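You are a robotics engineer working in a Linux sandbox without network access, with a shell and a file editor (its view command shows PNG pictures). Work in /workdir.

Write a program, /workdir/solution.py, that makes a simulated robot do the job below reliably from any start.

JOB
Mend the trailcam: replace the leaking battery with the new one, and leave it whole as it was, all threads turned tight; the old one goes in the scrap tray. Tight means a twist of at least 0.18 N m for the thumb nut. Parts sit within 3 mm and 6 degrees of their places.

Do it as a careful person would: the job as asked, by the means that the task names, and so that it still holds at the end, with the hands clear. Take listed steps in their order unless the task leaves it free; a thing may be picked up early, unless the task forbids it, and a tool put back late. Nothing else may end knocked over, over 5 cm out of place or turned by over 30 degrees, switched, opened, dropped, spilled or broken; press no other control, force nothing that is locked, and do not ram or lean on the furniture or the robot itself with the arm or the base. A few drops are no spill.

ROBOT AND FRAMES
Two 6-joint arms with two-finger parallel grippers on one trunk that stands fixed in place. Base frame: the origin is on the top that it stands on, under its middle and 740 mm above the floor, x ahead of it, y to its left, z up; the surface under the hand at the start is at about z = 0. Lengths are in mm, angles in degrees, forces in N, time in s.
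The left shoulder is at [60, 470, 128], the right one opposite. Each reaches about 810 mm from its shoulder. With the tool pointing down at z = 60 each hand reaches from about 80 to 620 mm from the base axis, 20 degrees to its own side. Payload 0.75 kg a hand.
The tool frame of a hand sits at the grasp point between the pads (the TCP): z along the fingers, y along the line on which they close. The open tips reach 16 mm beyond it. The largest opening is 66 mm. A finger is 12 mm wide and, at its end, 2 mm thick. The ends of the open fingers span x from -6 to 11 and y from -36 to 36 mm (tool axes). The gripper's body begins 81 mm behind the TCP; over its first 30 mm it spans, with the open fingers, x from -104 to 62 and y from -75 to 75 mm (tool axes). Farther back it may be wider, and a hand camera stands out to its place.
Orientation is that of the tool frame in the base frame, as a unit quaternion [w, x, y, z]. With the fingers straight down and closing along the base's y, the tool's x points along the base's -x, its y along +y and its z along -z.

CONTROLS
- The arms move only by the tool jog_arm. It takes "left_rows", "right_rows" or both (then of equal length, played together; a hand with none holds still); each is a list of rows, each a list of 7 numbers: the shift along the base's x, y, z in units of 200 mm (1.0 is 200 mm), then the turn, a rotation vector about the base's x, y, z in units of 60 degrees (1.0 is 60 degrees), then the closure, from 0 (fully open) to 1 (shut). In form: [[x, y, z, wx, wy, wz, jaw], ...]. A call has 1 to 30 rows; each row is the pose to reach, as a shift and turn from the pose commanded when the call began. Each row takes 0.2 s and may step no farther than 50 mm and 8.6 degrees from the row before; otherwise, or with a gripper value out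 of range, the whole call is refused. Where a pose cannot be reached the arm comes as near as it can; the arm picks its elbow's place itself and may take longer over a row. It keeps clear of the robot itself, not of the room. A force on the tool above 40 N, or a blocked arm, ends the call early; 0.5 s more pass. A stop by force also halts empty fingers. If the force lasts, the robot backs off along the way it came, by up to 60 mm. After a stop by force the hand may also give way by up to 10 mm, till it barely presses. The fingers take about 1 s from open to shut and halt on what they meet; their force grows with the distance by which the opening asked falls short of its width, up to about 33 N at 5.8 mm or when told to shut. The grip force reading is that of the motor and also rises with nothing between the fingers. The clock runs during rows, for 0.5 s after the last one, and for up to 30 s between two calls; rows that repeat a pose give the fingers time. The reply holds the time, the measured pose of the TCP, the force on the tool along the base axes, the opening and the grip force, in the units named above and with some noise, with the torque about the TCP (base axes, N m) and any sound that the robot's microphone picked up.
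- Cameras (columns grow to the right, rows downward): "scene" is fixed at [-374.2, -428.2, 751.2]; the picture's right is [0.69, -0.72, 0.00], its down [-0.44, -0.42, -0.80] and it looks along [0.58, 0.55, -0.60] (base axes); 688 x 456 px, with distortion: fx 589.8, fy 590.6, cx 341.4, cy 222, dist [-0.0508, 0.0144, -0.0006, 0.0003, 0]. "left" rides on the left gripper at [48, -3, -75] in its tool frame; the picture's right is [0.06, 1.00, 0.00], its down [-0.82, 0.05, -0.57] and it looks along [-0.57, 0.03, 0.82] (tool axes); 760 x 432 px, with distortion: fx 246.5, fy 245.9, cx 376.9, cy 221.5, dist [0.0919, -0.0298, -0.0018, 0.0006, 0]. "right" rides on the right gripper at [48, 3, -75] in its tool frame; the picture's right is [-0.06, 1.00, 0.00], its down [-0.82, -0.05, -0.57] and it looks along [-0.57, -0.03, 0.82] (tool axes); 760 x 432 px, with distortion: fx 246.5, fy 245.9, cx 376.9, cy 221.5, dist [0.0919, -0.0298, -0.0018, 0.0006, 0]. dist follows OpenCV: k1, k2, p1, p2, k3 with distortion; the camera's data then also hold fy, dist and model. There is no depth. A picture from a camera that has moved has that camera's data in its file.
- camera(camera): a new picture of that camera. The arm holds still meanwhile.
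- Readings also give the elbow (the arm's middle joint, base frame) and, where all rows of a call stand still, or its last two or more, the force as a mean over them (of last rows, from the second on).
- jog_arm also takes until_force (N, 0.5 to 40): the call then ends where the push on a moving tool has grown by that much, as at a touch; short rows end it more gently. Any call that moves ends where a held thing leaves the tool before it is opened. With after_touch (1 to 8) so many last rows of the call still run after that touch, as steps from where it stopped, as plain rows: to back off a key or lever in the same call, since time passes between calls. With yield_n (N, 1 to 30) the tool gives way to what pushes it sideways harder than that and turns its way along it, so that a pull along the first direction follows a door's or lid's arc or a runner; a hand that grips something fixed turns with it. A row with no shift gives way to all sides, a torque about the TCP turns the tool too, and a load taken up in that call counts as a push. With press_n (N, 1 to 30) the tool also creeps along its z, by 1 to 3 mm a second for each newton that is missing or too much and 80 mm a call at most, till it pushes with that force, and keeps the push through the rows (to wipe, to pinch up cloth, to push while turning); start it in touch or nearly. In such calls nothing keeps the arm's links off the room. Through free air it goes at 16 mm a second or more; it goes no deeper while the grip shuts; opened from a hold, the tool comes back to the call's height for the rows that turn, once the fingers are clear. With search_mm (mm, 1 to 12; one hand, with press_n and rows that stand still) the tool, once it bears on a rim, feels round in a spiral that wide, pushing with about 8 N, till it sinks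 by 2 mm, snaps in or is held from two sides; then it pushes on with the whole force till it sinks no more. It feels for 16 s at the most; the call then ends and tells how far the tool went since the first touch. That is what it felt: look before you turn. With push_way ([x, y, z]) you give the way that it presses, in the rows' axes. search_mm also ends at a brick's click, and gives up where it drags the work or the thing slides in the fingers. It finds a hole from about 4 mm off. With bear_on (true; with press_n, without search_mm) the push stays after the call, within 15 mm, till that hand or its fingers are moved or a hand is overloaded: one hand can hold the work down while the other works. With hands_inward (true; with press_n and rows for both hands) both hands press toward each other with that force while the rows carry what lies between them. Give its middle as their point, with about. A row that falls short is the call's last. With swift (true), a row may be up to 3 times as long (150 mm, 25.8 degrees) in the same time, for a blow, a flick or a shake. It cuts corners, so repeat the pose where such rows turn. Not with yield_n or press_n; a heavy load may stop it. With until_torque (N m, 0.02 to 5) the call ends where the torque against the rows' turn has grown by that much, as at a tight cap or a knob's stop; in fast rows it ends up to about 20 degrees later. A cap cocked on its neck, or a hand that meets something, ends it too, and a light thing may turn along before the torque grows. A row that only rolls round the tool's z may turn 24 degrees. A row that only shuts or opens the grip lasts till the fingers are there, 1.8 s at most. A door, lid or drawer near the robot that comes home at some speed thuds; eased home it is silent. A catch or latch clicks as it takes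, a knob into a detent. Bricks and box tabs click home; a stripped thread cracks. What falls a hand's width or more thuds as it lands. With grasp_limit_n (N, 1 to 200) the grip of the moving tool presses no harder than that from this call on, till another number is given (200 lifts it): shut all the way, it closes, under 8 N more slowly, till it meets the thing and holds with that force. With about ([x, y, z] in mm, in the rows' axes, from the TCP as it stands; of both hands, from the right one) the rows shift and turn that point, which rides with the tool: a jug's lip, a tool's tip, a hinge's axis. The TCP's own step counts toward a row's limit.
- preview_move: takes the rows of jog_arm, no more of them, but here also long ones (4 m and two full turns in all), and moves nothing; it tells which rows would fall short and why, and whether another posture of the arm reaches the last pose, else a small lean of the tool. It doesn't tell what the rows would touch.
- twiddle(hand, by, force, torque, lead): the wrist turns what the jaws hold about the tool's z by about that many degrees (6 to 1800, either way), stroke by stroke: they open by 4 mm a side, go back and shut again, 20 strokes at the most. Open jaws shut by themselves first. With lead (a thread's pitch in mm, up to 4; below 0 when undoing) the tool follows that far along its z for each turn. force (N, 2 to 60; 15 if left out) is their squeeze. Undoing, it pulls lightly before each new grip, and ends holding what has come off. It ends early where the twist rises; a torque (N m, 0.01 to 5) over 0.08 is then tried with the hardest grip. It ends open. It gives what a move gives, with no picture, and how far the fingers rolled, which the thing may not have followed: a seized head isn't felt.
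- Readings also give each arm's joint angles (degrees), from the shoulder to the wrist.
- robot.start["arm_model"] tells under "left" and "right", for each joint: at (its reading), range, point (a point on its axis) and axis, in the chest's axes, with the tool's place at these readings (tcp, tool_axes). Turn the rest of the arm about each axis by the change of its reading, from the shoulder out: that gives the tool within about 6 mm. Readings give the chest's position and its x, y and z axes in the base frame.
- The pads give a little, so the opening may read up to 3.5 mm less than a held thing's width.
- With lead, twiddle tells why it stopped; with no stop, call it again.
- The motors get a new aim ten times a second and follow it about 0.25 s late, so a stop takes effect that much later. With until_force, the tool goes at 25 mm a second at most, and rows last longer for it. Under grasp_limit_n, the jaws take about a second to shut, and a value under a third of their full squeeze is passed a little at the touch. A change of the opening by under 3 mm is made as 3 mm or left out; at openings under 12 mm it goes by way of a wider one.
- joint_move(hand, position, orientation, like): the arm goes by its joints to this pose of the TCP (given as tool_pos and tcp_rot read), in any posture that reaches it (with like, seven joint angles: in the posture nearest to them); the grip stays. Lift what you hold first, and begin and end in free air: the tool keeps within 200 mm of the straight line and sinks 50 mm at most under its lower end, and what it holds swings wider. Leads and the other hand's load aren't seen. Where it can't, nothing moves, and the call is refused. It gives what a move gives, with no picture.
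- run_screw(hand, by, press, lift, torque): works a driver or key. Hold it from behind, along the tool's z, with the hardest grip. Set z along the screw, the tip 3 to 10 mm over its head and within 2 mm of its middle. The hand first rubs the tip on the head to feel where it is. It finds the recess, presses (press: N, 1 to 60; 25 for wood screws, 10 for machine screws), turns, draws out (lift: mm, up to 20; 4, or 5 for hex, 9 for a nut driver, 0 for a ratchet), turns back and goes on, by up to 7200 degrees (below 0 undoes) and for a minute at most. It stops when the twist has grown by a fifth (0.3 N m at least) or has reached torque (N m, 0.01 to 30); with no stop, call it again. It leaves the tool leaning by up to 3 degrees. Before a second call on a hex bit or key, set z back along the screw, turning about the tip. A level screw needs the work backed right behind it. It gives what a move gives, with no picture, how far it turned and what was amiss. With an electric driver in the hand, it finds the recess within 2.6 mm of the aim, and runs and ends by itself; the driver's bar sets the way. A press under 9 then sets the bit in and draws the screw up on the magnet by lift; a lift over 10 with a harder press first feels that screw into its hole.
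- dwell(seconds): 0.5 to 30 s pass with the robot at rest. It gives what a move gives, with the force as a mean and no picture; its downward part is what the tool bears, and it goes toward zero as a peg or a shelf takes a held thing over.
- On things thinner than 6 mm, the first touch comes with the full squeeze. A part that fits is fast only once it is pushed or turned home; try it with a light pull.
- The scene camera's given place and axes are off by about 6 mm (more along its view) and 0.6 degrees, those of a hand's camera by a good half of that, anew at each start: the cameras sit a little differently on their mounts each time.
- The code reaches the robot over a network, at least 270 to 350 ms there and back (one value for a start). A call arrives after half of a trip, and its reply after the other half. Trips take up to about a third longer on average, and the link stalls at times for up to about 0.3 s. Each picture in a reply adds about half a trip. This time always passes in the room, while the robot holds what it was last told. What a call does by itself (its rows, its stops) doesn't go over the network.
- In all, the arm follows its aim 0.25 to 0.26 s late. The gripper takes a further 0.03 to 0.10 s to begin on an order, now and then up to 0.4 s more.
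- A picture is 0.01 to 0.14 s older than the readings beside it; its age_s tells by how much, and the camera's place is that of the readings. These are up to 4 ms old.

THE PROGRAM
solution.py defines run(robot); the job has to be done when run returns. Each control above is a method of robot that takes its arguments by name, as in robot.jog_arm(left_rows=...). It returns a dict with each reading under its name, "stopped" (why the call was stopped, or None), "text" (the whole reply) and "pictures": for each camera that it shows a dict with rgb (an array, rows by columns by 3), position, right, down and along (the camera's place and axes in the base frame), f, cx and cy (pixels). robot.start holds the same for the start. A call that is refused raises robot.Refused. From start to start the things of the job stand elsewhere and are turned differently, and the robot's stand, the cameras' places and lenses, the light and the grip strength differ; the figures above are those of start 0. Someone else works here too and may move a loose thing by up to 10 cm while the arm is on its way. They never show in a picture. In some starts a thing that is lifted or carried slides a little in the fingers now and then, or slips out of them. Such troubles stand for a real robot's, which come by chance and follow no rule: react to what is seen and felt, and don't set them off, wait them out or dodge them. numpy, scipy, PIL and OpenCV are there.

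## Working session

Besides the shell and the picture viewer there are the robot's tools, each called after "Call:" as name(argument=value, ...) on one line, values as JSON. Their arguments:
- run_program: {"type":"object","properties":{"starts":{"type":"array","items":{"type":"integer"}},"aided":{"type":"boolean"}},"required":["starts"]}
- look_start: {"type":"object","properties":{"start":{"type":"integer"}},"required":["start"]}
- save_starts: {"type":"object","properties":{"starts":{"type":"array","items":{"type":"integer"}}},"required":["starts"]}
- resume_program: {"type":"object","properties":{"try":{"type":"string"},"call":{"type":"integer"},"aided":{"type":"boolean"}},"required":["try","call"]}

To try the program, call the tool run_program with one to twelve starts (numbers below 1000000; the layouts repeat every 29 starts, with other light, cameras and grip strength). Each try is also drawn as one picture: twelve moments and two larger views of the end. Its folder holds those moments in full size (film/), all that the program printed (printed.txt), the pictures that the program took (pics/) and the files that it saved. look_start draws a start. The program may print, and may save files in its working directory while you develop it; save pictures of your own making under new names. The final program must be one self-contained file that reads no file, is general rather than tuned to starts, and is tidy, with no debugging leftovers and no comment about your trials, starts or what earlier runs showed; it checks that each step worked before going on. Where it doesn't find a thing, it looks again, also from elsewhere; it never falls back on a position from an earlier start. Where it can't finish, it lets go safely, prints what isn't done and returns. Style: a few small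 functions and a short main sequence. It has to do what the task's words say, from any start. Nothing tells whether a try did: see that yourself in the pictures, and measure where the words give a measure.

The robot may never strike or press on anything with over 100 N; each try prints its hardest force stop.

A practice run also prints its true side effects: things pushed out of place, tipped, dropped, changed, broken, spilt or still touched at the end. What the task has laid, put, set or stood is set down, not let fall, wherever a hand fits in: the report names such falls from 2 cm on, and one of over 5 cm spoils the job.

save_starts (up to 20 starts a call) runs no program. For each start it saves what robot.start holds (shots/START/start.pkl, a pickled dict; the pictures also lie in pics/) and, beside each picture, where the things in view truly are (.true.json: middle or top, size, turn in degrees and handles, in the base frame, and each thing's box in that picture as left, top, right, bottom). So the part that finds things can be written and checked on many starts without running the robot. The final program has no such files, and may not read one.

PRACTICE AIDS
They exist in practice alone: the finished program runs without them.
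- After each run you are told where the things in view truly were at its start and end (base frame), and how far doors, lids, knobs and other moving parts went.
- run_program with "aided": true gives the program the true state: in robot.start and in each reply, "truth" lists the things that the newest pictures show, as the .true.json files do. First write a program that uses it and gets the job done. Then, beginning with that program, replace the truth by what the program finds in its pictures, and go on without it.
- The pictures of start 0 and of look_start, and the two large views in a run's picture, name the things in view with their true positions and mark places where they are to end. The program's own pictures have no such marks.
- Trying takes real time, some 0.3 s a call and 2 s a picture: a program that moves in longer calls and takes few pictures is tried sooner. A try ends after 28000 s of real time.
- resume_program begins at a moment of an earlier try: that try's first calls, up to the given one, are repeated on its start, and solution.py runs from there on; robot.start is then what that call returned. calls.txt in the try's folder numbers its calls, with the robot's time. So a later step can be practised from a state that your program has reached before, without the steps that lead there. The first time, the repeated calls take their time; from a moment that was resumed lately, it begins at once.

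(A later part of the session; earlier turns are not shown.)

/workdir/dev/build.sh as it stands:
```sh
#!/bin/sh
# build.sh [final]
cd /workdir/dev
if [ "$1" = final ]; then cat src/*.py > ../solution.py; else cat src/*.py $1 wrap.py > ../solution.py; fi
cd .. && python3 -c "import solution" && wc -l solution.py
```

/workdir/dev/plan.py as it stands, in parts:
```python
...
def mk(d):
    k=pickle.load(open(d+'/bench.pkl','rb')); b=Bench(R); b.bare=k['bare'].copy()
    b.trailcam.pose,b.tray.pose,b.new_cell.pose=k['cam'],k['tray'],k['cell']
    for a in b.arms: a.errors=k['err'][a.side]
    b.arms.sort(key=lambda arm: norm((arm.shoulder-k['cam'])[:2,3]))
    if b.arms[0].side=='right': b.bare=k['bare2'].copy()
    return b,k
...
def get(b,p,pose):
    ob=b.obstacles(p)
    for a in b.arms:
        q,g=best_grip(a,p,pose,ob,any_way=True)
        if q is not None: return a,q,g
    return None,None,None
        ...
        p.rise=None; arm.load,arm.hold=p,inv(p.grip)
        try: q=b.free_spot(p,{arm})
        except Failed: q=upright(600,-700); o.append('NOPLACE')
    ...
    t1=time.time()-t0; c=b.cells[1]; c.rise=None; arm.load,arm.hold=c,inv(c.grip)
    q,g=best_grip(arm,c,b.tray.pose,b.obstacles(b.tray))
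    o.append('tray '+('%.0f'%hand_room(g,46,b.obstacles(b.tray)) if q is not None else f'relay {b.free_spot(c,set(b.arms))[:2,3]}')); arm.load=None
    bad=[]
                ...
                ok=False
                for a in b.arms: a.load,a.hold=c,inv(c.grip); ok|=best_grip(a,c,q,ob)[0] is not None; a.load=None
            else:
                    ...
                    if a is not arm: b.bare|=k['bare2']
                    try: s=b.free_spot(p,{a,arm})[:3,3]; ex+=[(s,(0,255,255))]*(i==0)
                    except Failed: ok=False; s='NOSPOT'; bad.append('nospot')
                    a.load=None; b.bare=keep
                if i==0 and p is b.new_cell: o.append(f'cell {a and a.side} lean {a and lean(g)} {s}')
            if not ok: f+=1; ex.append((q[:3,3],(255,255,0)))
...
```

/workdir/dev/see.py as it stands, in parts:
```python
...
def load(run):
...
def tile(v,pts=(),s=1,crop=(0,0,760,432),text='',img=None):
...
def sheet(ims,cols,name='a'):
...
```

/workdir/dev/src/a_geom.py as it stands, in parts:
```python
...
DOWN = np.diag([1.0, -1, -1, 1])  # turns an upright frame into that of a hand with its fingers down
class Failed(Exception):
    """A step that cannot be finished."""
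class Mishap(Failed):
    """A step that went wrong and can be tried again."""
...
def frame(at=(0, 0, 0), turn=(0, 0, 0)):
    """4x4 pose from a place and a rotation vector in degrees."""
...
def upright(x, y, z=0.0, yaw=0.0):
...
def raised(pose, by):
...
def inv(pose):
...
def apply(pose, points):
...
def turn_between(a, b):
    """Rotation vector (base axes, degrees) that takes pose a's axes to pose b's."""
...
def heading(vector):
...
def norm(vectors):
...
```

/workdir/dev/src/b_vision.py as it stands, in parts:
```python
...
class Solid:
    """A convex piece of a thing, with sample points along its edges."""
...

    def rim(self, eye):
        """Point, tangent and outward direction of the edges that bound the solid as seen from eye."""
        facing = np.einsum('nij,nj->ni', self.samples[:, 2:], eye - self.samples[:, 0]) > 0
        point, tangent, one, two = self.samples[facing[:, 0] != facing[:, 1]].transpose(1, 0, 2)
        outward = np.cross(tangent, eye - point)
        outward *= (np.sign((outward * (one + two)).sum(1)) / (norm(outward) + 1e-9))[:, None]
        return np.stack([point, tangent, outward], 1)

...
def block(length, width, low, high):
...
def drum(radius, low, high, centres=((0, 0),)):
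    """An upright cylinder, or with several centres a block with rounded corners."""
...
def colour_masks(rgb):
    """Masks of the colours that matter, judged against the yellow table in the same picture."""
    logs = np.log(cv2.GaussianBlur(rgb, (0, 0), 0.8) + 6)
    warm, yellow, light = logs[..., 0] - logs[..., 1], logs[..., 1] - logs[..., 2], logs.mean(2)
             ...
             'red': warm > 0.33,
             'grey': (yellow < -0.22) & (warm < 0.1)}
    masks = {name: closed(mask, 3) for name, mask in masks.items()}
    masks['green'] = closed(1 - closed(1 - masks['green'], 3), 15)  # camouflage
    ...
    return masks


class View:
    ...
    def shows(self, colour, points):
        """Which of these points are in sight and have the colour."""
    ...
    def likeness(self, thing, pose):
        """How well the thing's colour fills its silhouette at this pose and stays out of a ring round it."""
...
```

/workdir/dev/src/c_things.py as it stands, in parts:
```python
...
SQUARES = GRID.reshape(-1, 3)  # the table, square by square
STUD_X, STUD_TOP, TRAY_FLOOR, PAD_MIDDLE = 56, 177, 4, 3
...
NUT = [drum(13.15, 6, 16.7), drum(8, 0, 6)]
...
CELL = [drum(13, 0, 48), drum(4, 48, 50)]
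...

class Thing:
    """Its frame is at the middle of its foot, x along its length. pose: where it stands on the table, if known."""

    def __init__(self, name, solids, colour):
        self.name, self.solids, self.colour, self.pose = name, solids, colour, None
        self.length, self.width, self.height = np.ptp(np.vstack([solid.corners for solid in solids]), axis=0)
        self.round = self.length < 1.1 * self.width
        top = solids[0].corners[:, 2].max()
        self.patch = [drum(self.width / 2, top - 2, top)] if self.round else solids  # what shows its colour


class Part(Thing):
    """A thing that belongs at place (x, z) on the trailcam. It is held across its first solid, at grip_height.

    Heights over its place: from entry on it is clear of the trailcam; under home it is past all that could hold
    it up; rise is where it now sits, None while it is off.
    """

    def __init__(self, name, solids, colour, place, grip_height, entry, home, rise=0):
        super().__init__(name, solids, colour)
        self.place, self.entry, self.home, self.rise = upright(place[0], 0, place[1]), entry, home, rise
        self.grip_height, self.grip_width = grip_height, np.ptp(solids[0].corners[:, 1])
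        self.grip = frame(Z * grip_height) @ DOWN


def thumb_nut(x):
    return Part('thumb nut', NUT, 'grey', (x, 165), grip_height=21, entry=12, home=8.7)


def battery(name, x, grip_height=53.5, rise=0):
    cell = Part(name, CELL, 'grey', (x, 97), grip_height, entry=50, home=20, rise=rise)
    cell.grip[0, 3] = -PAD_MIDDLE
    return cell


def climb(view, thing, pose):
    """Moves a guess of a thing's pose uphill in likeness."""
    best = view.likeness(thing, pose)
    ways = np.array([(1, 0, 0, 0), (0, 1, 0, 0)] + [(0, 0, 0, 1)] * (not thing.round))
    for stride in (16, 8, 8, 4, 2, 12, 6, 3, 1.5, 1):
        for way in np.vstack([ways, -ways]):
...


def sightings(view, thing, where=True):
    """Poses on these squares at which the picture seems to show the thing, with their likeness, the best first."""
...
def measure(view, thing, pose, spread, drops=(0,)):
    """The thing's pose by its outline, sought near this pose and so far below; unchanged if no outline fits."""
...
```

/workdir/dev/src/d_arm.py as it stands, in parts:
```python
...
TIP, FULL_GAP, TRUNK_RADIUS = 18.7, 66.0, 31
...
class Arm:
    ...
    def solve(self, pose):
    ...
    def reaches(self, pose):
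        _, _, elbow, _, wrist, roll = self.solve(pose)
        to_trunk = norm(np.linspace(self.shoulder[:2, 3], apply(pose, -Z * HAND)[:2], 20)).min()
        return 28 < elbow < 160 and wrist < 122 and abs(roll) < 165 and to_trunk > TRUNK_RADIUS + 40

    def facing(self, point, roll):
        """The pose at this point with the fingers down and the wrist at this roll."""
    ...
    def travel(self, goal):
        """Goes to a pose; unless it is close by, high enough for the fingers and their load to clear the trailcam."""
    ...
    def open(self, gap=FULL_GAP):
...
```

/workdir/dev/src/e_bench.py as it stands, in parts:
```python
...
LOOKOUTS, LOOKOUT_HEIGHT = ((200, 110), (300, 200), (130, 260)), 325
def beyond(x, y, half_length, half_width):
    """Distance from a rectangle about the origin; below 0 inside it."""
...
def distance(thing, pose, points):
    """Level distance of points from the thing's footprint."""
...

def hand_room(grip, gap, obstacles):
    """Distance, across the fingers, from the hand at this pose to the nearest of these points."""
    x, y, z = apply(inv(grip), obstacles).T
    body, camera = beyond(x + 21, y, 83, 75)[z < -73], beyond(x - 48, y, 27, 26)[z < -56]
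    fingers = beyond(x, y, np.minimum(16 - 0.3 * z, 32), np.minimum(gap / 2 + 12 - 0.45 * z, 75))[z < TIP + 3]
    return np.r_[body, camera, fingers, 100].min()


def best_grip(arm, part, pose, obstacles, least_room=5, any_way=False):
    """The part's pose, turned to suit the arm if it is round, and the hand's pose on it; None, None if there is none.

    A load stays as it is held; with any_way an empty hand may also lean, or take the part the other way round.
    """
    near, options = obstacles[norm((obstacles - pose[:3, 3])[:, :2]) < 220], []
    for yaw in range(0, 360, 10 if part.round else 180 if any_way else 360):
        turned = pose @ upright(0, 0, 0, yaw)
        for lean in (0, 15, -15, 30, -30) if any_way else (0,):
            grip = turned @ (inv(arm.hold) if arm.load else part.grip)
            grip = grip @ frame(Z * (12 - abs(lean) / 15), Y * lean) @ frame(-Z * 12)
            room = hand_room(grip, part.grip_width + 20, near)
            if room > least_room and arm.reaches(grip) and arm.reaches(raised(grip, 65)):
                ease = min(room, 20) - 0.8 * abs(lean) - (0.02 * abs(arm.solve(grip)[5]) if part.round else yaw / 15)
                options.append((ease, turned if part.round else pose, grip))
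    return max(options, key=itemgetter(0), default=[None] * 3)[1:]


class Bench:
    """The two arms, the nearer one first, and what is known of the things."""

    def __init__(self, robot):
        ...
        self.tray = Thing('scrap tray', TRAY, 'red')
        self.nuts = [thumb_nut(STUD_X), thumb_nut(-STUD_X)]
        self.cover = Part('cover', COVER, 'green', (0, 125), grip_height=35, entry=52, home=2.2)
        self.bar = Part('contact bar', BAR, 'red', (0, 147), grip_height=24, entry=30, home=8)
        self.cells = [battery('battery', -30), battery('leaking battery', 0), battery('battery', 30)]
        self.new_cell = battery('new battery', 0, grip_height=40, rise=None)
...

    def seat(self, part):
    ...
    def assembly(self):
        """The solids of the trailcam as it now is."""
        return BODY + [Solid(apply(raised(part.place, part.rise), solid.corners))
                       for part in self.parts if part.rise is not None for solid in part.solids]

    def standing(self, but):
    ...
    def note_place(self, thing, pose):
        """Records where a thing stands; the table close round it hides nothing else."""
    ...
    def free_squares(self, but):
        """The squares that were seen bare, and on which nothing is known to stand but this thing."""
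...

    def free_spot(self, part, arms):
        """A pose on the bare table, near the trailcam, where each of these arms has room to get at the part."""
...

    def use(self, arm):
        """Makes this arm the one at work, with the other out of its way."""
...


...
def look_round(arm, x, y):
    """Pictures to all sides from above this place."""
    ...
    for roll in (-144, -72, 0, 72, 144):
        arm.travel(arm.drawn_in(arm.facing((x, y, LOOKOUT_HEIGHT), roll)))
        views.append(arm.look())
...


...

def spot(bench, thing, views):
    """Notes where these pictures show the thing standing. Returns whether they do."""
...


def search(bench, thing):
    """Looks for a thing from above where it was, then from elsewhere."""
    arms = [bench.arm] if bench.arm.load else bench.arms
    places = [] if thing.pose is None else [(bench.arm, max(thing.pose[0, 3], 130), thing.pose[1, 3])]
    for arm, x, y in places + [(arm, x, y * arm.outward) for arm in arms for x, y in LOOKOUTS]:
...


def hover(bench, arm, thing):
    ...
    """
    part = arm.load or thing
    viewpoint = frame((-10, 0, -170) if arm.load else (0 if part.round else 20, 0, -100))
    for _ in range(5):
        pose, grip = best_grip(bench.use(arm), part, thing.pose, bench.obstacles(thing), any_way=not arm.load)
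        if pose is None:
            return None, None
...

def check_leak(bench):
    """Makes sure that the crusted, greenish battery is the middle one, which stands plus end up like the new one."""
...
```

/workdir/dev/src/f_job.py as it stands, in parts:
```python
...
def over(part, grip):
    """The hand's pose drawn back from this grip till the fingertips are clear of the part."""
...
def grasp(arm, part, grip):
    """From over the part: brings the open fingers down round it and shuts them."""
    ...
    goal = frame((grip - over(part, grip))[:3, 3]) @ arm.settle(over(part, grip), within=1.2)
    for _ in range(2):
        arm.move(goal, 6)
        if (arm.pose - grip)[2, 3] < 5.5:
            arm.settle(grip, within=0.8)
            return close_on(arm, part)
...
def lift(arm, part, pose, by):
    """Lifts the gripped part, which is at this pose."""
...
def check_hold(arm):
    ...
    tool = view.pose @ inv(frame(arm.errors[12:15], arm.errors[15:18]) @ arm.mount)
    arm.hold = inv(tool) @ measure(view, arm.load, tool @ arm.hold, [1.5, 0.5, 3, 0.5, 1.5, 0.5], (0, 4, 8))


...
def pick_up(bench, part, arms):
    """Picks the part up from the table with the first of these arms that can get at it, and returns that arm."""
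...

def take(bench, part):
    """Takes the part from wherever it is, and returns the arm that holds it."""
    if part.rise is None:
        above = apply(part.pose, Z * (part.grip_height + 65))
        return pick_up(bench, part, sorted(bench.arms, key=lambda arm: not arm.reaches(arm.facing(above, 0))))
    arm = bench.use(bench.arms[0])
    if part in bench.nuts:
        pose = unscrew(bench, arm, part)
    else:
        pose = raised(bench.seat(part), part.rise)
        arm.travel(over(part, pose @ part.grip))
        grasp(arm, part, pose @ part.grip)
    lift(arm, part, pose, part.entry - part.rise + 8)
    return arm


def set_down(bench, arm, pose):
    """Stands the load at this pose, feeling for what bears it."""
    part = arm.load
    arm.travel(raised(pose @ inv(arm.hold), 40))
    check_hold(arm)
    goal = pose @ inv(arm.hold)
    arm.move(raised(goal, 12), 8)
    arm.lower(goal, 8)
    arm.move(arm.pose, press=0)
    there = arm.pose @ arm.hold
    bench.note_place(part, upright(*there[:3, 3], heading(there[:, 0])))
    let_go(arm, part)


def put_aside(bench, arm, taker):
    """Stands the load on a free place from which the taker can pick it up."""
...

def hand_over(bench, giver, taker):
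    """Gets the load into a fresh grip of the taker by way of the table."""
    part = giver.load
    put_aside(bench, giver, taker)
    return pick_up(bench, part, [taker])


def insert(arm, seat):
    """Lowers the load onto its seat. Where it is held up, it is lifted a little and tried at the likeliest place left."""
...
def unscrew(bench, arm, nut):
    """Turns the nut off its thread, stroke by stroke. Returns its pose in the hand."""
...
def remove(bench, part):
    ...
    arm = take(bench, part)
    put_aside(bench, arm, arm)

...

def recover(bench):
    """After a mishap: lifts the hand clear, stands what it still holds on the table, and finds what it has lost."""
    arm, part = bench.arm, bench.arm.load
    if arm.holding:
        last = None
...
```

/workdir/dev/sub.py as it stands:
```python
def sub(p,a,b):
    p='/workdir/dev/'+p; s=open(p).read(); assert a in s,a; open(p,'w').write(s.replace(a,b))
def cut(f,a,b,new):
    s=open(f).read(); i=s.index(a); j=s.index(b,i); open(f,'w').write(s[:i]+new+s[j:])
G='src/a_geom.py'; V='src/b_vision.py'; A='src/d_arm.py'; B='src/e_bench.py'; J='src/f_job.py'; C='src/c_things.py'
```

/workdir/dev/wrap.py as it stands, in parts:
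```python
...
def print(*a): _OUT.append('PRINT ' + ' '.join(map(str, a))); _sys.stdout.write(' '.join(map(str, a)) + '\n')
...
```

View /workdir/pics/a.png

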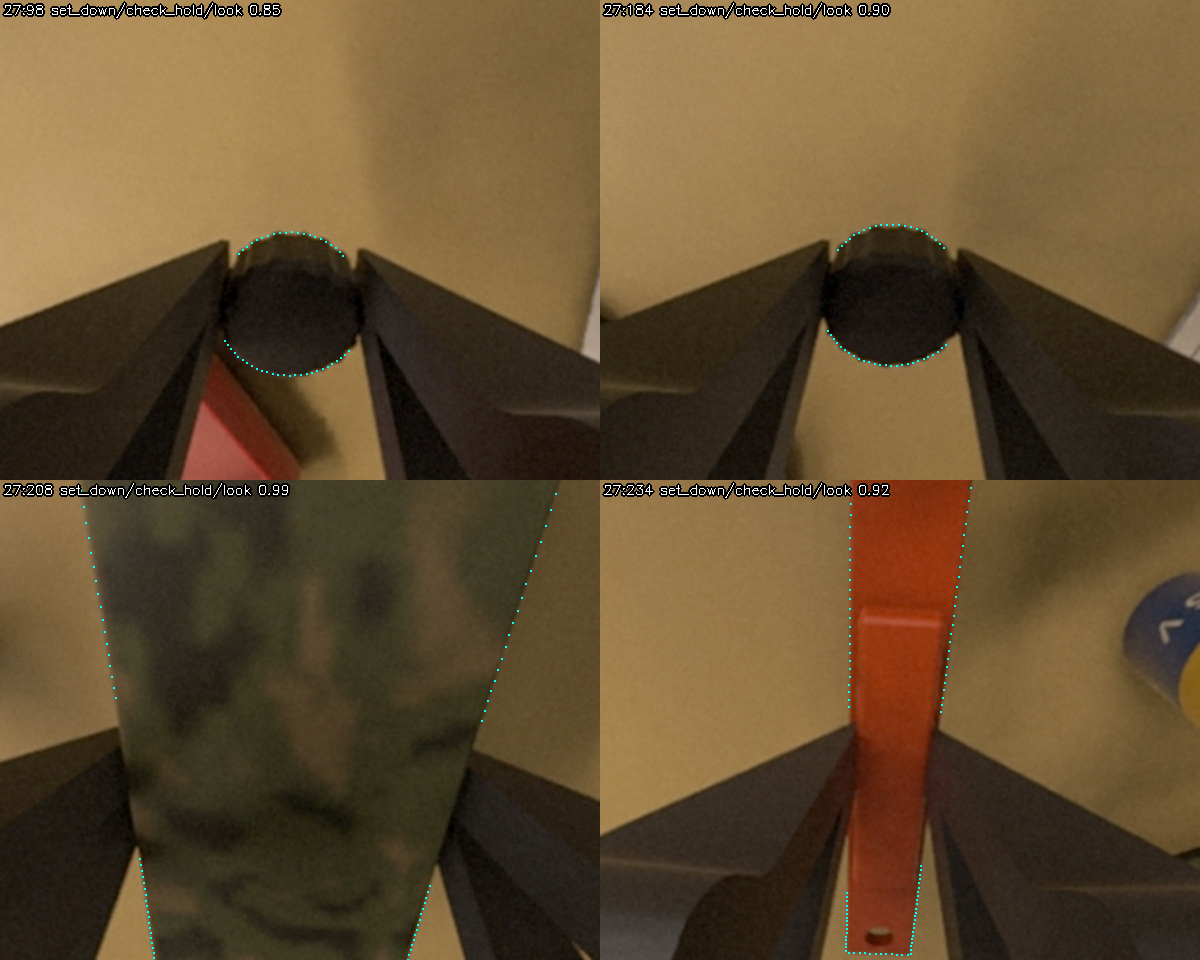

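```bash
cd /workdir/dev; python3 - <<'E'
from sub import *
sub(V,"""             'grey': (yellow < -0.22) & (warm < 0.1)}
""","""             'grey': (yellow < -0.22) & (warm < 0.1),
             'label': ((warm < -0.3) & (yellow < -0.6)) | ((yellow > 0.25) & (warm < 0.33))}  # blue and gold
""")
cut(C,"class Thing:","def climb(",'''class Thing:
    """Its frame is at the middle of its foot, x along its length. pose: where it stands on the table, if known."""

    def __init__(self, name, solids, colour):
        self.name, self.pose = name, None
        self.shape(solids, colour)

    def shape(self, solids, colour):
        self.solids, self.colour = solids, colour
        self.length, self.width, self.height = np.ptp(np.vstack([solid.corners for solid in solids]), axis=0)
        self.round = self.length < 1.1 * self.width
        top = solids[0].corners[:, 2].max()
        self.patch = [drum(self.width / 2, top - 2, top)] if self.round else solids  # what shows its colour


class Part(Thing):
    """A thing that belongs at place (x, z) on the trailcam. It is held across its first solid, at grip_height.

    Heights over its place: from entry on it is clear of the trailcam; under home it is past all that could hold
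    it up; rise is where it now sits, None while it is off.
    """

    def __init__(self, name, solids, colour, place, grip_height, entry, home, rise=0):
        super().__init__(name, solids, colour)
        self.place, self.entry, self.home, self.rise = upright(place[0], 0, place[1]), entry, home, rise
        self.grip_height, self.grip_width = grip_height, np.ptp(solids[0].corners[:, 1])
        self.grip, self.lying = frame(Z * grip_height) @ DOWN, False


class Battery(Part):
    """It stands plus end up. If it lies, x is toward its minus end, and it is gripped aslant, so as to be stood up."""

    FALLEN = frame((25, 0, 13), -Y * 90)
    ASLANT = upright(-11, 0, 12.5) @ DOWN @ frame(turn=Y * 35) @ frame(-Z * 12)

    def __init__(self, name, x, grip_height=53.5, rise=0):
        super().__init__(name, CELL, 'grey', (x, 97), grip_height, entry=50, home=20, rise=rise)
        self.grip = self.straight = frame(-X * PAD_MIDDLE) @ self.grip

    def regard_as(self, lying):
        self.shape(*([solid.at(self.FALLEN) for solid in CELL], 'label') if lying else (CELL, 'grey'))
        self.grip, self.lying = self.ASLANT if lying else self.straight, lying
        self.grip_height = self.grip[2, 3]


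''')
sub(V,"""    def rim(self, eye):""","""    def at(self, pose):
        return Solid(apply(pose, self.corners))

    def rim(self, eye):""")
sub(B,"[Solid(apply(raised(part.place, part.rise), solid.corners))\n","[solid.at(raised(part.place, part.rise))\n")
sub(B,"self.nuts = [thumb_nut(STUD_X), thumb_nut(-STUD_X)]","self.nuts = [Part('thumb nut', NUT, 'grey', (x, 165), grip_height=21, entry=12, home=8.7)\n                     for x in (STUD_X, -STUD_X)]")
sub(B," battery('"," Battery('"); sub(B,"[battery('","[Battery('")
cut(B,"def hand_room(","class Bench:",'''def hand_room(grip, gap, obstacles):
    """Distance, across the fingers, from the hand at this pose to the nearest of these points."""
    x, y, z = apply(inv(grip), obstacles).T
    body, camera = beyond(x + 21, y, 83, 75)[z < -73], beyond(x - 48, y, 27, 26)[z < -56]
    fingers = beyond(x, y, np.minimum(16 - 0.3 * z, 32), np.minimum(gap / 2 + 12 - 0.45 * z, 75))[z < TIP + 3]
    off_table = apply(grip, [(-104, 0, -81), (66, 0, -62)])[:, 2].min() > 15
    return np.r_[body, camera, fingers, 100 if off_table else -100].min()


def best_grip(arm, part, pose, hold, obstacles, least_room=-6, any_way=False):
    """The part's pose, turned to suit the arm if it is round, and the hand's pose on it; None, None if there is none.

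    hold is the part's pose in the hand; with any_way the hand may also lean, or take the part the other way round.
    """
    near, options = obstacles[norm((obstacles - pose[:3, 3])[:, :2]) < 260], []
    for yaw in range(0, 360, 10 if part.round else 180 if any_way else 360):
        turned = pose @ upright(0, 0, 0, yaw)
        for lean in (0, 15, -15, 30, -30) if any_way else (0,):
            grip = turned @ inv(hold) @ frame(Z * (12 - abs(lean) / 15), Y * lean) @ frame(-Z * 12)
            room = hand_room(grip, part.grip_width + 20, near)
            if room > least_room and arm.reaches(grip) and arm.reaches(raised(grip, 65)):
                *_, twist, _, roll = abs(arm.solve(grip))
                strain = 0.8 * abs(lean) + 0.05 * twist + (0.02 * roll if part.round else yaw / 15)
                options.append((min(4 * room, room + 24, 44) - strain, turned if part.round else pose, grip))
    return max(options, key=itemgetter(0), default=[None] * 3)[1:]


''')
cut(B,"    def free_spot(","    def use(",'''    def free_spot(self, giver, taker):
        """A pose on the bare table, near the trailcam, where the giver can stand its load and the taker get at it."""
        part, spots = giver.load, []
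        obstacles = self.obstacles(part)
        for at in SQUARES[self.free_squares(part) & (SQUARES[:, :2] % 18 == 0).all(1) & (SQUARES[:, 0] > 40)]:
            reach = {arm: norm((at - arm.shoulder[:3, 3])[:2]) for arm in self.arms}
            if all(200 < reach[arm] < 550 for arm in (giver, taker)):
                near = obstacles[norm((obstacles - at)[:, :2]) < 200]
                far = 0.5 * norm(at - self.trailcam.pose[:3, 3]) + 2 * max(reach[giver], reach[taker], 440)
                shared = max(reach.values()) < 620  # kept for passing things from hand to hand
                for pose in (upright(*at, yaw) for yaw in range(0, 1 if part.round else 360, 30)):
                    gaps = distance(part, pose, near)
                    gap, to_tall = np.r_[gaps, 60].min(), np.r_[gaps[near[:, 2] > 100], 130].min()
                    if gap > 25 and (part.round or abs(taker.solve(pose @ part.grip)[5]) < 110):
                        spots.append((far + 150 * shared - 4 * gap - 2 * to_tall, pose))
        for room in (25, 10):
            for _, pose in sorted(spots, key=itemgetter(0))[:500]:
                if best_grip(taker, part, pose, inv(part.grip), obstacles, room)[0] is not None:
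                    pose, _ = best_grip(giver, part, pose, giver.hold, obstacles, room)
                    if pose is not None:
                        return pose
        raise Failed(f'there is no free place for the {part.name}')

''')
cut(B,"def spot(","def search(",'''def in_sight(bench, thing, pose, eye):
    """Whether the line of sight to the thing's top is clear of the others that could be taken for it."""
    top = apply(pose, Z * thing.height)
    for other in bench.standing(thing):
        line = np.linspace(top, eye + (top - eye) * (eye[2] - other.height) / (eye[2] - top[2]), 9)
        if thing.colour in (other.colour, 'label') and distance(other, other.pose, line).min() < 5:
            return False
    return True


def spot(bench, thing, views):
    """Notes where these pictures show the thing standing. Returns whether they do."""
    where, found = thing.pose is None or bench.free_squares(thing), []
    for view in views:
        for _, pose in sightings(view, thing, where):
            score = np.mean(sorted(other.likeness(thing, pose) for other in views)[-2:])
            if score > 0.5 and in_sight(bench, thing, pose, view.pose[:3, 3]):
                last = view.pose if thing.pose is None else thing.pose
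                found.append((score - norm((pose - last)[:2, 3]) / 1000, pose))
    if found:
        pose = max(found, key=itemgetter(0))[1]
        reversed_ = thing.pose is not None and pose[:3, 0] @ thing.pose[:3, 0] < 0
        bench.note_place(thing, pose @ upright(0, 0, 0, 180 * reversed_))
    return bool(found)


''')
sub(B,"""        pose, grip = best_grip(bench.use(arm), part, thing.pose, bench.obstacles(thing), any_way=not arm.load)
""","""        pose, grip = best_grip(bench.use(arm), part, thing.pose, hold, bench.obstacles(thing), any_way=not arm.load)
""")
sub(B,"""    part = arm.load or thing
""","""    part, hold = (arm.load, arm.hold) if arm.load else (thing, inv(thing.grip))
""")
sub(B,"arm.facing((x, y, LOOKOUT_HEIGHT), roll)","arm.facing((max(x, 130), y, LOOKOUT_HEIGHT), roll)")
sub(B,"(bench.arm, max(thing.pose[0, 3], 130), thing.pose[1, 3])","(bench.arm, *thing.pose[:2, 3])")
sub(B,"def check_leak(",'''def see_if_fallen(bench, cell):
    """Looks whether the battery lies on its side, and which way its blue minus end then points."""
    bench.arm.open()
    views = look_round(bench.arm, *cell.pose[:2, 3])
    cell.regard_as(lying=True)
    cell.regard_as(lying=spot(bench, cell, views))
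    end = block(8, 16, 18, 22).corners + X * 15
    cell.pose = max(cell.pose, cell.pose @ upright(0, 0, 0, 180),
                    key=lambda pose: sum(view.shows('grey', apply(pose, end)).sum() for view in views))


def check_leak(''')
sub(A,"""        _, _, elbow, _, wrist, roll = self.solve(pose)
""","""        _, _, elbow, twist, wrist, roll = abs(self.solve(pose))
""")
sub(A,"wrist < 122 and abs(roll) < 165 and","twist < 80 and 20 < wrist < 122 and roll < 165 and")
sub(J,"""    arm.hold = inv(tool) @ measure(view, arm.load, tool @ arm.hold, [1.5, 0.5, 3, 0.5, 1.5, 0.5], (0, 4, 8))
""","""    tilt = 1.5 if arm.hold[2, 2] < -0.99 else 0.2  # the camera of a leaning hand cannot tell the tilt
    arm.hold = inv(tool) @ measure(view, arm.load, tool @ arm.hold, [1.5, 0.5, 3, 0.5, tilt, 0.5], (0, 4, 8))
""")
cut(J,"def take(","def set_down(",'''def take(bench, part):
    """Gets the part, from wherever it is, into the proper grip of the nearer arm, and returns that arm."""
    nearer = bench.arms[0]
    if part.rise is not None:
        take_off(bench, bench.use(nearer), part)
        return nearer
    above = apply(part.pose, Z * (part.grip_height + 65))
    arm = pick_up(bench, part, sorted(bench.arms, key=lambda arm: not arm.reaches(arm.facing(above, 0))))
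    for _ in range(5):
        proper = norm(turn_between(part.grip, inv(arm.hold))) < 8
        if proper and part.lying:
            part.regard_as(lying=False)
            arm.hold = arm.hold @ part.FALLEN
        elif proper and arm is nearer:
            return arm
        arm = hand_over(bench, arm, nearer)
    raise Mishap('no proper grip was got')


def take_off(bench, arm, part):
    """Lifts the part off the trailcam."""
    if part in bench.nuts:
        pose = unscrew(bench, arm, part)
    else:
        pose = raised(bench.seat(part), part.rise)
        arm.travel(over(part, pose @ part.grip))
        grasp(arm, part, pose @ part.grip)
    lift(arm, part, pose, part.entry - part.rise + 8)


''')
cut(J,"def put_aside(","def insert(",'''def hand_over(bench, giver, taker):
    """Gets the load into a fresh grip of the taker by way of the table."""
    part = giver.load
    set_down(bench, giver, bench.free_spot(giver, taker))
    return pick_up(bench, part, [taker])


''')
sub(J,"put_aside(bench, arm, arm)","set_down(bench, arm, bench.free_spot(arm, arm))")
sub(J,"""    for _ in range(2):
        if arm is not bench.arms[0] or norm(turn_between(part.grip, inv(arm.hold))) > 8:
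            arm = hand_over(bench, arm, bench.arms[0])
""","")
sub(J,"""                recover(bench)
            return step(bench, part)""","""                recover(bench)
                if isinstance(part, Battery) and part.pose is not None:
                    see_if_fallen(bench, part)
            return step(bench, part)""")
sub('plan.py',"q,g=best_grip(a,p,pose,ob,any_way=True)","q,g=best_grip(a,p,pose,inv(p.grip),ob,any_way=True)")
sub('plan.py',"b.free_spot(p,{arm})","b.free_spot(arm,arm)")
sub('plan.py',"best_grip(arm,c,b.tray.pose,b.obs","best_grip(arm,c,b.tray.pose,arm.hold,b.obs")
sub('plan.py',"b.free_spot(c,set(b.arms))","b.free_spot(*b.arms)")
sub('plan.py',"best_grip(a,c,q,ob)","best_grip(a,c,q,a.hold,ob)")
sub('plan.py',"b.free_spot(p,{a,arm})","b.free_spot(a,arm)")
sub('plan.py',"    for a in b.arms:\n        q,g","    for a in sorted(b.arms,key=lambda a: not a.reaches(a.facing(apply(pose,Z*(p.grip_height+65)),0))):\n        q,g")
sub('plan.py',"lean {a and lean(g)} {s}","lean {a and lean(g)} room {a and hand_room(g,46,ob):.0f} {s}")
E
./build.sh; cat > t21.py <<'E'
from see import *
c=Battery('b',0); c.regard_as(True); ims=[]
for run in ('018_start8','018_start13','018_start27'):
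    E=load(run)
    for n in [n for n in E if n>270]:
        v=view(E[n]); s=sightings(v,c); tr=[(t['centre'],t['tilt']) for t in E[n]['truth'] or [] if t['name']=='new battery']
        print(run,n,E[n]['tag'][-25:],tr,'; '.join(f'{a:.2f} {p[:2,3].round(0)} {heading(p[:3,0]):.0f}' for a,p in s[:3]))
        if tr and tr[0][1]>45 and 'round' in E[n]['tag'] and len(ims)<12:
            im=v.raw.copy(); im[v.colours['label']>0]=(255,0,255); ims+=[tile(v),tile(v,img=im)]
sheet(ims,2)
E
python3 t21.py; time python3 plan.py 0
```

```text
1309 solution.py
018_start8 273 se/survey/look_round/look [([143.0, -161.0, 25.0], 0)] 0.49 [116. 168.] 32; 0.24 [108.  69.] 32
018_start8 275 se/survey/look_round/look [([143.0, -161.0, 25.0], 0)] 0.39 [119. 192.] 8; 0.21 [110. 106.] 21
018_start8 277 se/survey/look_round/look [([143.0, -161.0, 25.0], 0)] 
018_start8 279 se/survey/look_round/look [([143.0, -161.0, 25.0], 0)] 
018_start8 281 se/survey/look_round/look [([143.0, -161.0, 25.0], 0)] 
018_start8 282 _up/use/survey/find_mount [([143.0, -161.0, 25.0], 0)] 
018_start8 284 e/pick_up/use/survey/look [([143.0, -161.0, 25.0], 0)] 0.32 [184.   8.] 58
018_start8 286 e/pick_up/use/survey/look [([143.0, -161.0, 25.0], 0)] 0.61 [215. 140.] 115; 0.51 [218.  39.] 79
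018_start8 288 e/pick_up/use/survey/look [([143.0, -161.0, 25.0], 0)] 0.53 [192. 177.] 159; 0.34 [185.  77.] 142
018_start8 290 e/pick_up/use/survey/look [([143.0, -161.0, 25.0], 0)] 0.56 [136. 201.] -165
018_start8 292 e/pick_up/use/survey/look [([143.0, -161.0, 25.0], 0)] 0.45 [ 84. 159.] 43; 0.24 [94. 63.] 66
018_start8 294 e/pick_up/use/survey/look [([143.0, -161.0, 25.0], 0)] 0.33 [111. 124.] 51
018_start8 299 t/take/pick_up/hover/look [([143.0, -161.0, 25.0], 0)] 0.53 [138. 385.] 94
018_start8 301 fit/take/pick_up/look [([143.0, -161.0, 25.0], 0)] 
018_start8 308 e/pick_up/check_hold/look [([142.0, -161.0, 65.0], 0)] 
018_start8 313 /set_down/check_hold/look [([306.0, -8.0, 65.0], 1)] 
018_start8 332 d_over/pick_up/hover/look [([306.0, -7.0, 25.0], 0)] 0.72 [ 435. -725.] -10
018_start8 334 it/hand_over/pick_up/look [([306.0, -7.0, 25.0], 0)] 
018_start8 344 r/pick_up/check_hold/look [([306.0, -7.0, 64.0], 0)] 
018_start8 351 t/take/pick_up/hover/look [([221.0, -92.0, 13.0], 90)] 0.49 [ 496. -734.] 174
018_start8 357 t/take/pick_up/hover/look [([221.0, -92.0, 13.0], 90)] 0.28 [-49.  94.] 166
018_start8 359 fit/take/pick_up/look [([221.0, -92.0, 13.0], 90)] 
018_start8 377 t/take/pick_up/hover/look [([221.0, -92.0, 13.0], 90)] 0.64 [239. -83.] 43
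018_start8 379 t/take/pick_up/hover/look [([221.0, -92.0, 13.0], 90)] 0.60 [240. -82.] 40
018_start8 381 fit/take/pick_up/look [([221.0, -92.0, 13.0], 90)] 0.58 [241. -80.] 38
018_start8 392 t/take/pick_up/hover/look [([221.0, -92.0, 13.0], 90)] 0.60 [240. -82.] 42
018_start8 394 fit/take/pick_up/look [([221.0, -92.0, 13.0], 90)] 0.57 [242. -80.] 38
018_start8 405 t/take/pick_up/hover/look [([221.0, -92.0, 13.0], 90)] 0.60 [241. -81.] 39
018_start8 407 fit/take/pick_up/look [([221.0, -92.0, 13.0], 90)] 0.58 [241. -80.] 38
018_start13 276 scrap/look [([242.0, 32.0, 25.0], 0)] 
018_start13 282 t/take/pick_up/hover/look [([242.0, 32.0, 25.0], 0)] 
018_start13 284 fit/take/pick_up/look [([242.0, 32.0, 25.0], 0)] 
018_start13 291 e/pick_up/check_hold/look [([243.0, 32.0, 65.0], 0)] 
018_start13 296 /set_down/check_hold/look [([270.0, 127.0, 67.0], 3)] 
018_start13 311 d_over/pick_up/hover/look [([269.0, 128.0, 25.0], 0)] 
018_start13 313 it/hand_over/pick_up/look [([269.0, 128.0, 25.0], 0)] 
018_start13 322 r/pick_up/check_hold/look [([269.0, 127.0, 66.0], 0)] 
018_start13 329 t/take/pick_up/hover/look [([281.0, 19.0, 13.0], 90)] 
018_start13 333 t/take/pick_up/hover/look [([281.0, 19.0, 13.0], 90)] 0.47 [281.  13.] 85
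018_start13 335 fit/take/pick_up/look [([281.0, 19.0, 13.0], 90)] 0.52 [280.  14.] 82
018_start13 348 t/take/pick_up/hover/look [([281.0, 19.0, 13.0], 90)] 0.51 [280.  13.] 82
018_start13 350 fit/take/pick_up/look [([281.0, 19.0, 13.0], 90)] 0.52 [280.  13.] 82
018_start13 363 t/take/pick_up/hover/look [([281.0, 19.0, 13.0], 90)] 0.51 [278.  14.] 79
018_start13 365 fit/take/pick_up/look [([281.0, 19.0, 13.0], 90)] 0.52 [280.  14.] 81
018_start13 378 t/take/pick_up/hover/look [([281.0, 19.0, 13.0], 90)] 0.52 [281.  14.] 85
018_start13 380 fit/take/pick_up/look [([281.0, 19.0, 13.0], 90)] 0.52 [281.  14.] 84
018_start27 275 scrap/look [([287.0, 46.0, 25.0], 0)] 
018_start27 280 t/take/pick_up/hover/look [([287.0, 46.0, 25.0], 0)] 
018_start27 282 fit/take/pick_up/look [([287.0, 46.0, 25.0], 0)] 
018_start27 293 e/pick_up/check_hold/look [([287.0, 45.0, 58.0], 1)] 
018_start27 300 t/take/pick_up/hover/look [([325.0, 68.0, 13.0], 90)] 0.59 [345.  75.] 38
018_start27 302 t/take/pick_up/hover/look [([325.0, 68.0, 13.0], 90)] 0.62 [347.  76.] 36
018_start27 304 fit/take/pick_up/look [([325.0, 68.0, 13.0], 90)] 0.62 [346.  73.] 37; 0.62 [348.  75.] 38
018_start27 320 t/take/pick_up/hover/look [([325.0, 68.0, 13.0], 90)] 0.63 [346.  75.] 38
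018_start27 322 fit/take/pick_up/look [([325.0, 68.0, 13.0], 90)] 0.58 [345.  74.] 37
018_start27 335 t/take/pick_up/hover/look [([325.0, 68.0, 13.0], 90)] 0.60 [345.  74.] 40
018_start27 337 fit/take/pick_up/look [([325.0, 68.0, 13.0], 90)] 0.57 [345.  73.] 39
018_start27 348 t/take/pick_up/hover/look [([325.0, 68.0, 13.0], 90)] 0.58 [347.  75.] 38
018_start27 350 fit/take/pick_up/look [([325.0, 68.0, 13.0], 90)] 0.59 [345.  73.] 39
29 [ 324 -126] [ 252 -216] [  54 -234] [ 378 -198] tray relay [306.   0.] cell right lean 15 room 19 [ 198. -288.    0.] [] 3.5s
30 [108 162] [144 270] [270 558] [ 54 216] tray 70 cell left lean 0 room 36  [] 2.8s
31 [ 72 180] [108 270] [270 468] [234 612] tray 29 cell left lean 0 room 21  [] 2.3s
32 [162 288] [378  72] [270 -18] [180 234] tray 44 cell left lean 0 room 18  [] 2.2s
33 [234 306] [324 324] [288 468] [378 144] tray 52 cell left lean 0 room 21  [] 2.6s
34 [ 90 162] [432 252] [360 360] [324 468] tray 30 cell left lean 0 room 8  [] 3.8s
35 [ 72 180] [126 252] [288 414] [396 108] tray 35 cell left lean 30 room 35 [180. 306.   0.] [] 2.7s
36 [360 162] [324 288] [288 432] [270 576] tray 35 cell left lean 0 room 21  [] 2.8s
37 [252 270] [306 108] [270 414] [396  54] tray 22 cell right lean 0 room 47 [288. -18.   0.] [] 2.2s
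38 [ 54 180] [324 126] [270 468] [ 54 252] tray 79 cell right lean 0 room 34 [342.   0.   0.] [] 2.3s
39 [108 162] [126 252] [288 540] [ 54 216] tray 49 cell left lean 0 room 26  [] 2.9s
40 [414 288] [ 90 180] [324 396] [324 504] tray 20 cell left lean 0 room 39  [] 3.6s
41 [396 234] [306 324] [288 468] [378 360] tray 25 cell left lean 15 room 25 [198. 324.   0.] [] 3.1s
42 [162 288] [108 252] [234 576] [396  54] tray 31 cell left lean 15 room 22 [216. 234.   0.] [] 2.3s
43 [ 54 270] [234 360] [252 540] [270  54] tray 21 cell left lean 0 room 23  [] 2.4s
44 [108 162] [306 360] [288 504] [ 54 234] tray 24 cell left lean 0 room 38  [] 3.4s
45 [108 162] [126 252] [342 432] [432 234] tray 22 cell left lean 0 room 20  [] 3.3s
46 [ 72 162] [ 72 252] [306 504] [396 144] tray 64 cell right lean 0 room 77 [144. -36.   0.] [] 3.0s
47 [126 180] [ 72 252] [270 468] [144  36] tray 23 cell right lean 0 room 41 [144. -72.   0.] [] 2.7s
48 [ 72 270] [198 324] [396  54] [234 576] tray 14 cell left lean 0 room 22  [] 1.9s
49 [360 324] [ 90 270] [288 450] [414 162] tray 23 cell left lean 0 room 39  [] 3.1s
50 [162 288] [216 612] [270  18] [360  18] tray 34 cell left lean 0 room 16  [] 1.8s
51 [270 288] [ 54 180] [360 162] [270 432] tray 60 cell left lean 0 room 26  [] 2.4s
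52 [ 72 180] [126 252] [378 162] [324 432] tray 67 cell left lean 15 room 12 [ 54. 252.   0.] [] 2.4s
53 [ 72 180] [126 252] [288 540] [234 270] tray 88 cell left lean 0 room 21  [] 2.3s
54 [324 126] [198 252] [396  54] [486 162] tray 32 cell right lean 0 room 62 [270. -36.   0.] [] 2.3s
55 [216 342] [234 576] [ 54 144] [198 -54] tray 32 cell left lean 15 room 19 [270. 486.   0.] [] 2.1s
56 [180 306] [396  54] [216 612] [306 -18] tray 23 cell left lean 0 room 26  [] 2.0s
57 [252 324] [342 126] [270 468] [324 252] tray 21 cell right lean 0 room 96 [342.   0.   0.] [] 2.1s
{'scrap tray': array([ 0, 29]), 'new battery': array([ 0, 29]), 'contact bar': array([ 0, 29]), 'cover': array([ 0, 29]), 'thumb nut': array([ 0, 58])}Traceback (most recent call last):
  File "/workdir/dev/t21.py", line 10, in <module>
    sheet(ims,2)
    ~~~~~^^^^^^^
  File "/workdir/dev/see.py", line 32, in sheet
    Image.fromarray(np.vstack([np.hstack(ims[i:i+cols]) for i in range(0,len(ims),cols)])).save(f'/workdir/pics/{name}.png')
                    ~~~~~~~~~^^^^^^^^^^^^^^^^^^^^^^^^^^^^^^^^^^^^^^^^^^^^^^^^^^^^^^^^^^^^
    return _nx.concatenate(arrs, 0, dtype=dtype, casting=casting)
           ~~~~~~~~~~~~~~~^^^^^^^^^^^^^^^^^^^^^^^^^^^^^^^^^^^^^^^
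ValueError: need at least one array to concatenate

real	1m54.037s
user	1m50.358s
sys	0m3.172s
```

```bash
cd /workdir/dev; cat > t22.py <<'E'
from see import *
ims=[]
for run,n in (('018_start8',357),('018_start8',377),('018_start13',333),('018_start27',302)):
    v=view(load(run)[n]); rgb=v.rgb
    logs = np.log(cv2.GaussianBlur(rgb, (0, 0), 0.8) + 6)
    warm, yellow, light = logs[..., 0] - logs[..., 1], logs[..., 1] - logs[..., 2], logs.mean(2)
    table = (yellow > min(0.3, yellow.max() - 0.1)) & (abs(warm - 0.2) < 0.25) & (light > np.median(light))
    warm, yellow, light = (tone - np.median(tone[table]) for tone in (warm, yellow, light))
    im=v.raw.copy(); im[v.colours['label']>0]=(255,0,255); k=dict(s=4,crop=(330,70,430,170))
    cm=lambda a:cv2.applyColorMap(np.uint8(np.clip(128+a*200,0,255)),cv2.COLORMAP_JET)[...,::-1].copy()
    ims+=[tile(v,**k),tile(v,img=im,**k),tile(v,img=cm(warm),**k),tile(v,img=cm(yellow),**k)]
    print(np.percentile(warm[70:170,330:430],[0,1,3,50,97,99,100]),np.percentile(yellow[70:170,330:430],[0,1,3,50,97,99,100]))
sheet(ims,4)
E
python3 t22.py
```

```text
[-0.65 -0.56 -0.31 -0.01  0.06  0.08  0.12] [-1.04 -0.99 -0.83 -0.06  0.27  0.6   0.72]
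[-0.72 -0.66 -0.59  0.    0.08  0.09  0.15] [-1.08 -1.06 -1.04 -0.01  0.48  0.66  0.71]
[-0.71 -0.61 -0.45  0.01  0.07  0.09  0.16] [-1.07 -1.03 -0.94  0.    0.37  0.61  0.74]
[-0.81 -0.67 -0.54  0.01  0.08  0.1   0.14] [-1.09 -1.03 -0.96  0.02  0.47  0.64  0.78]
```

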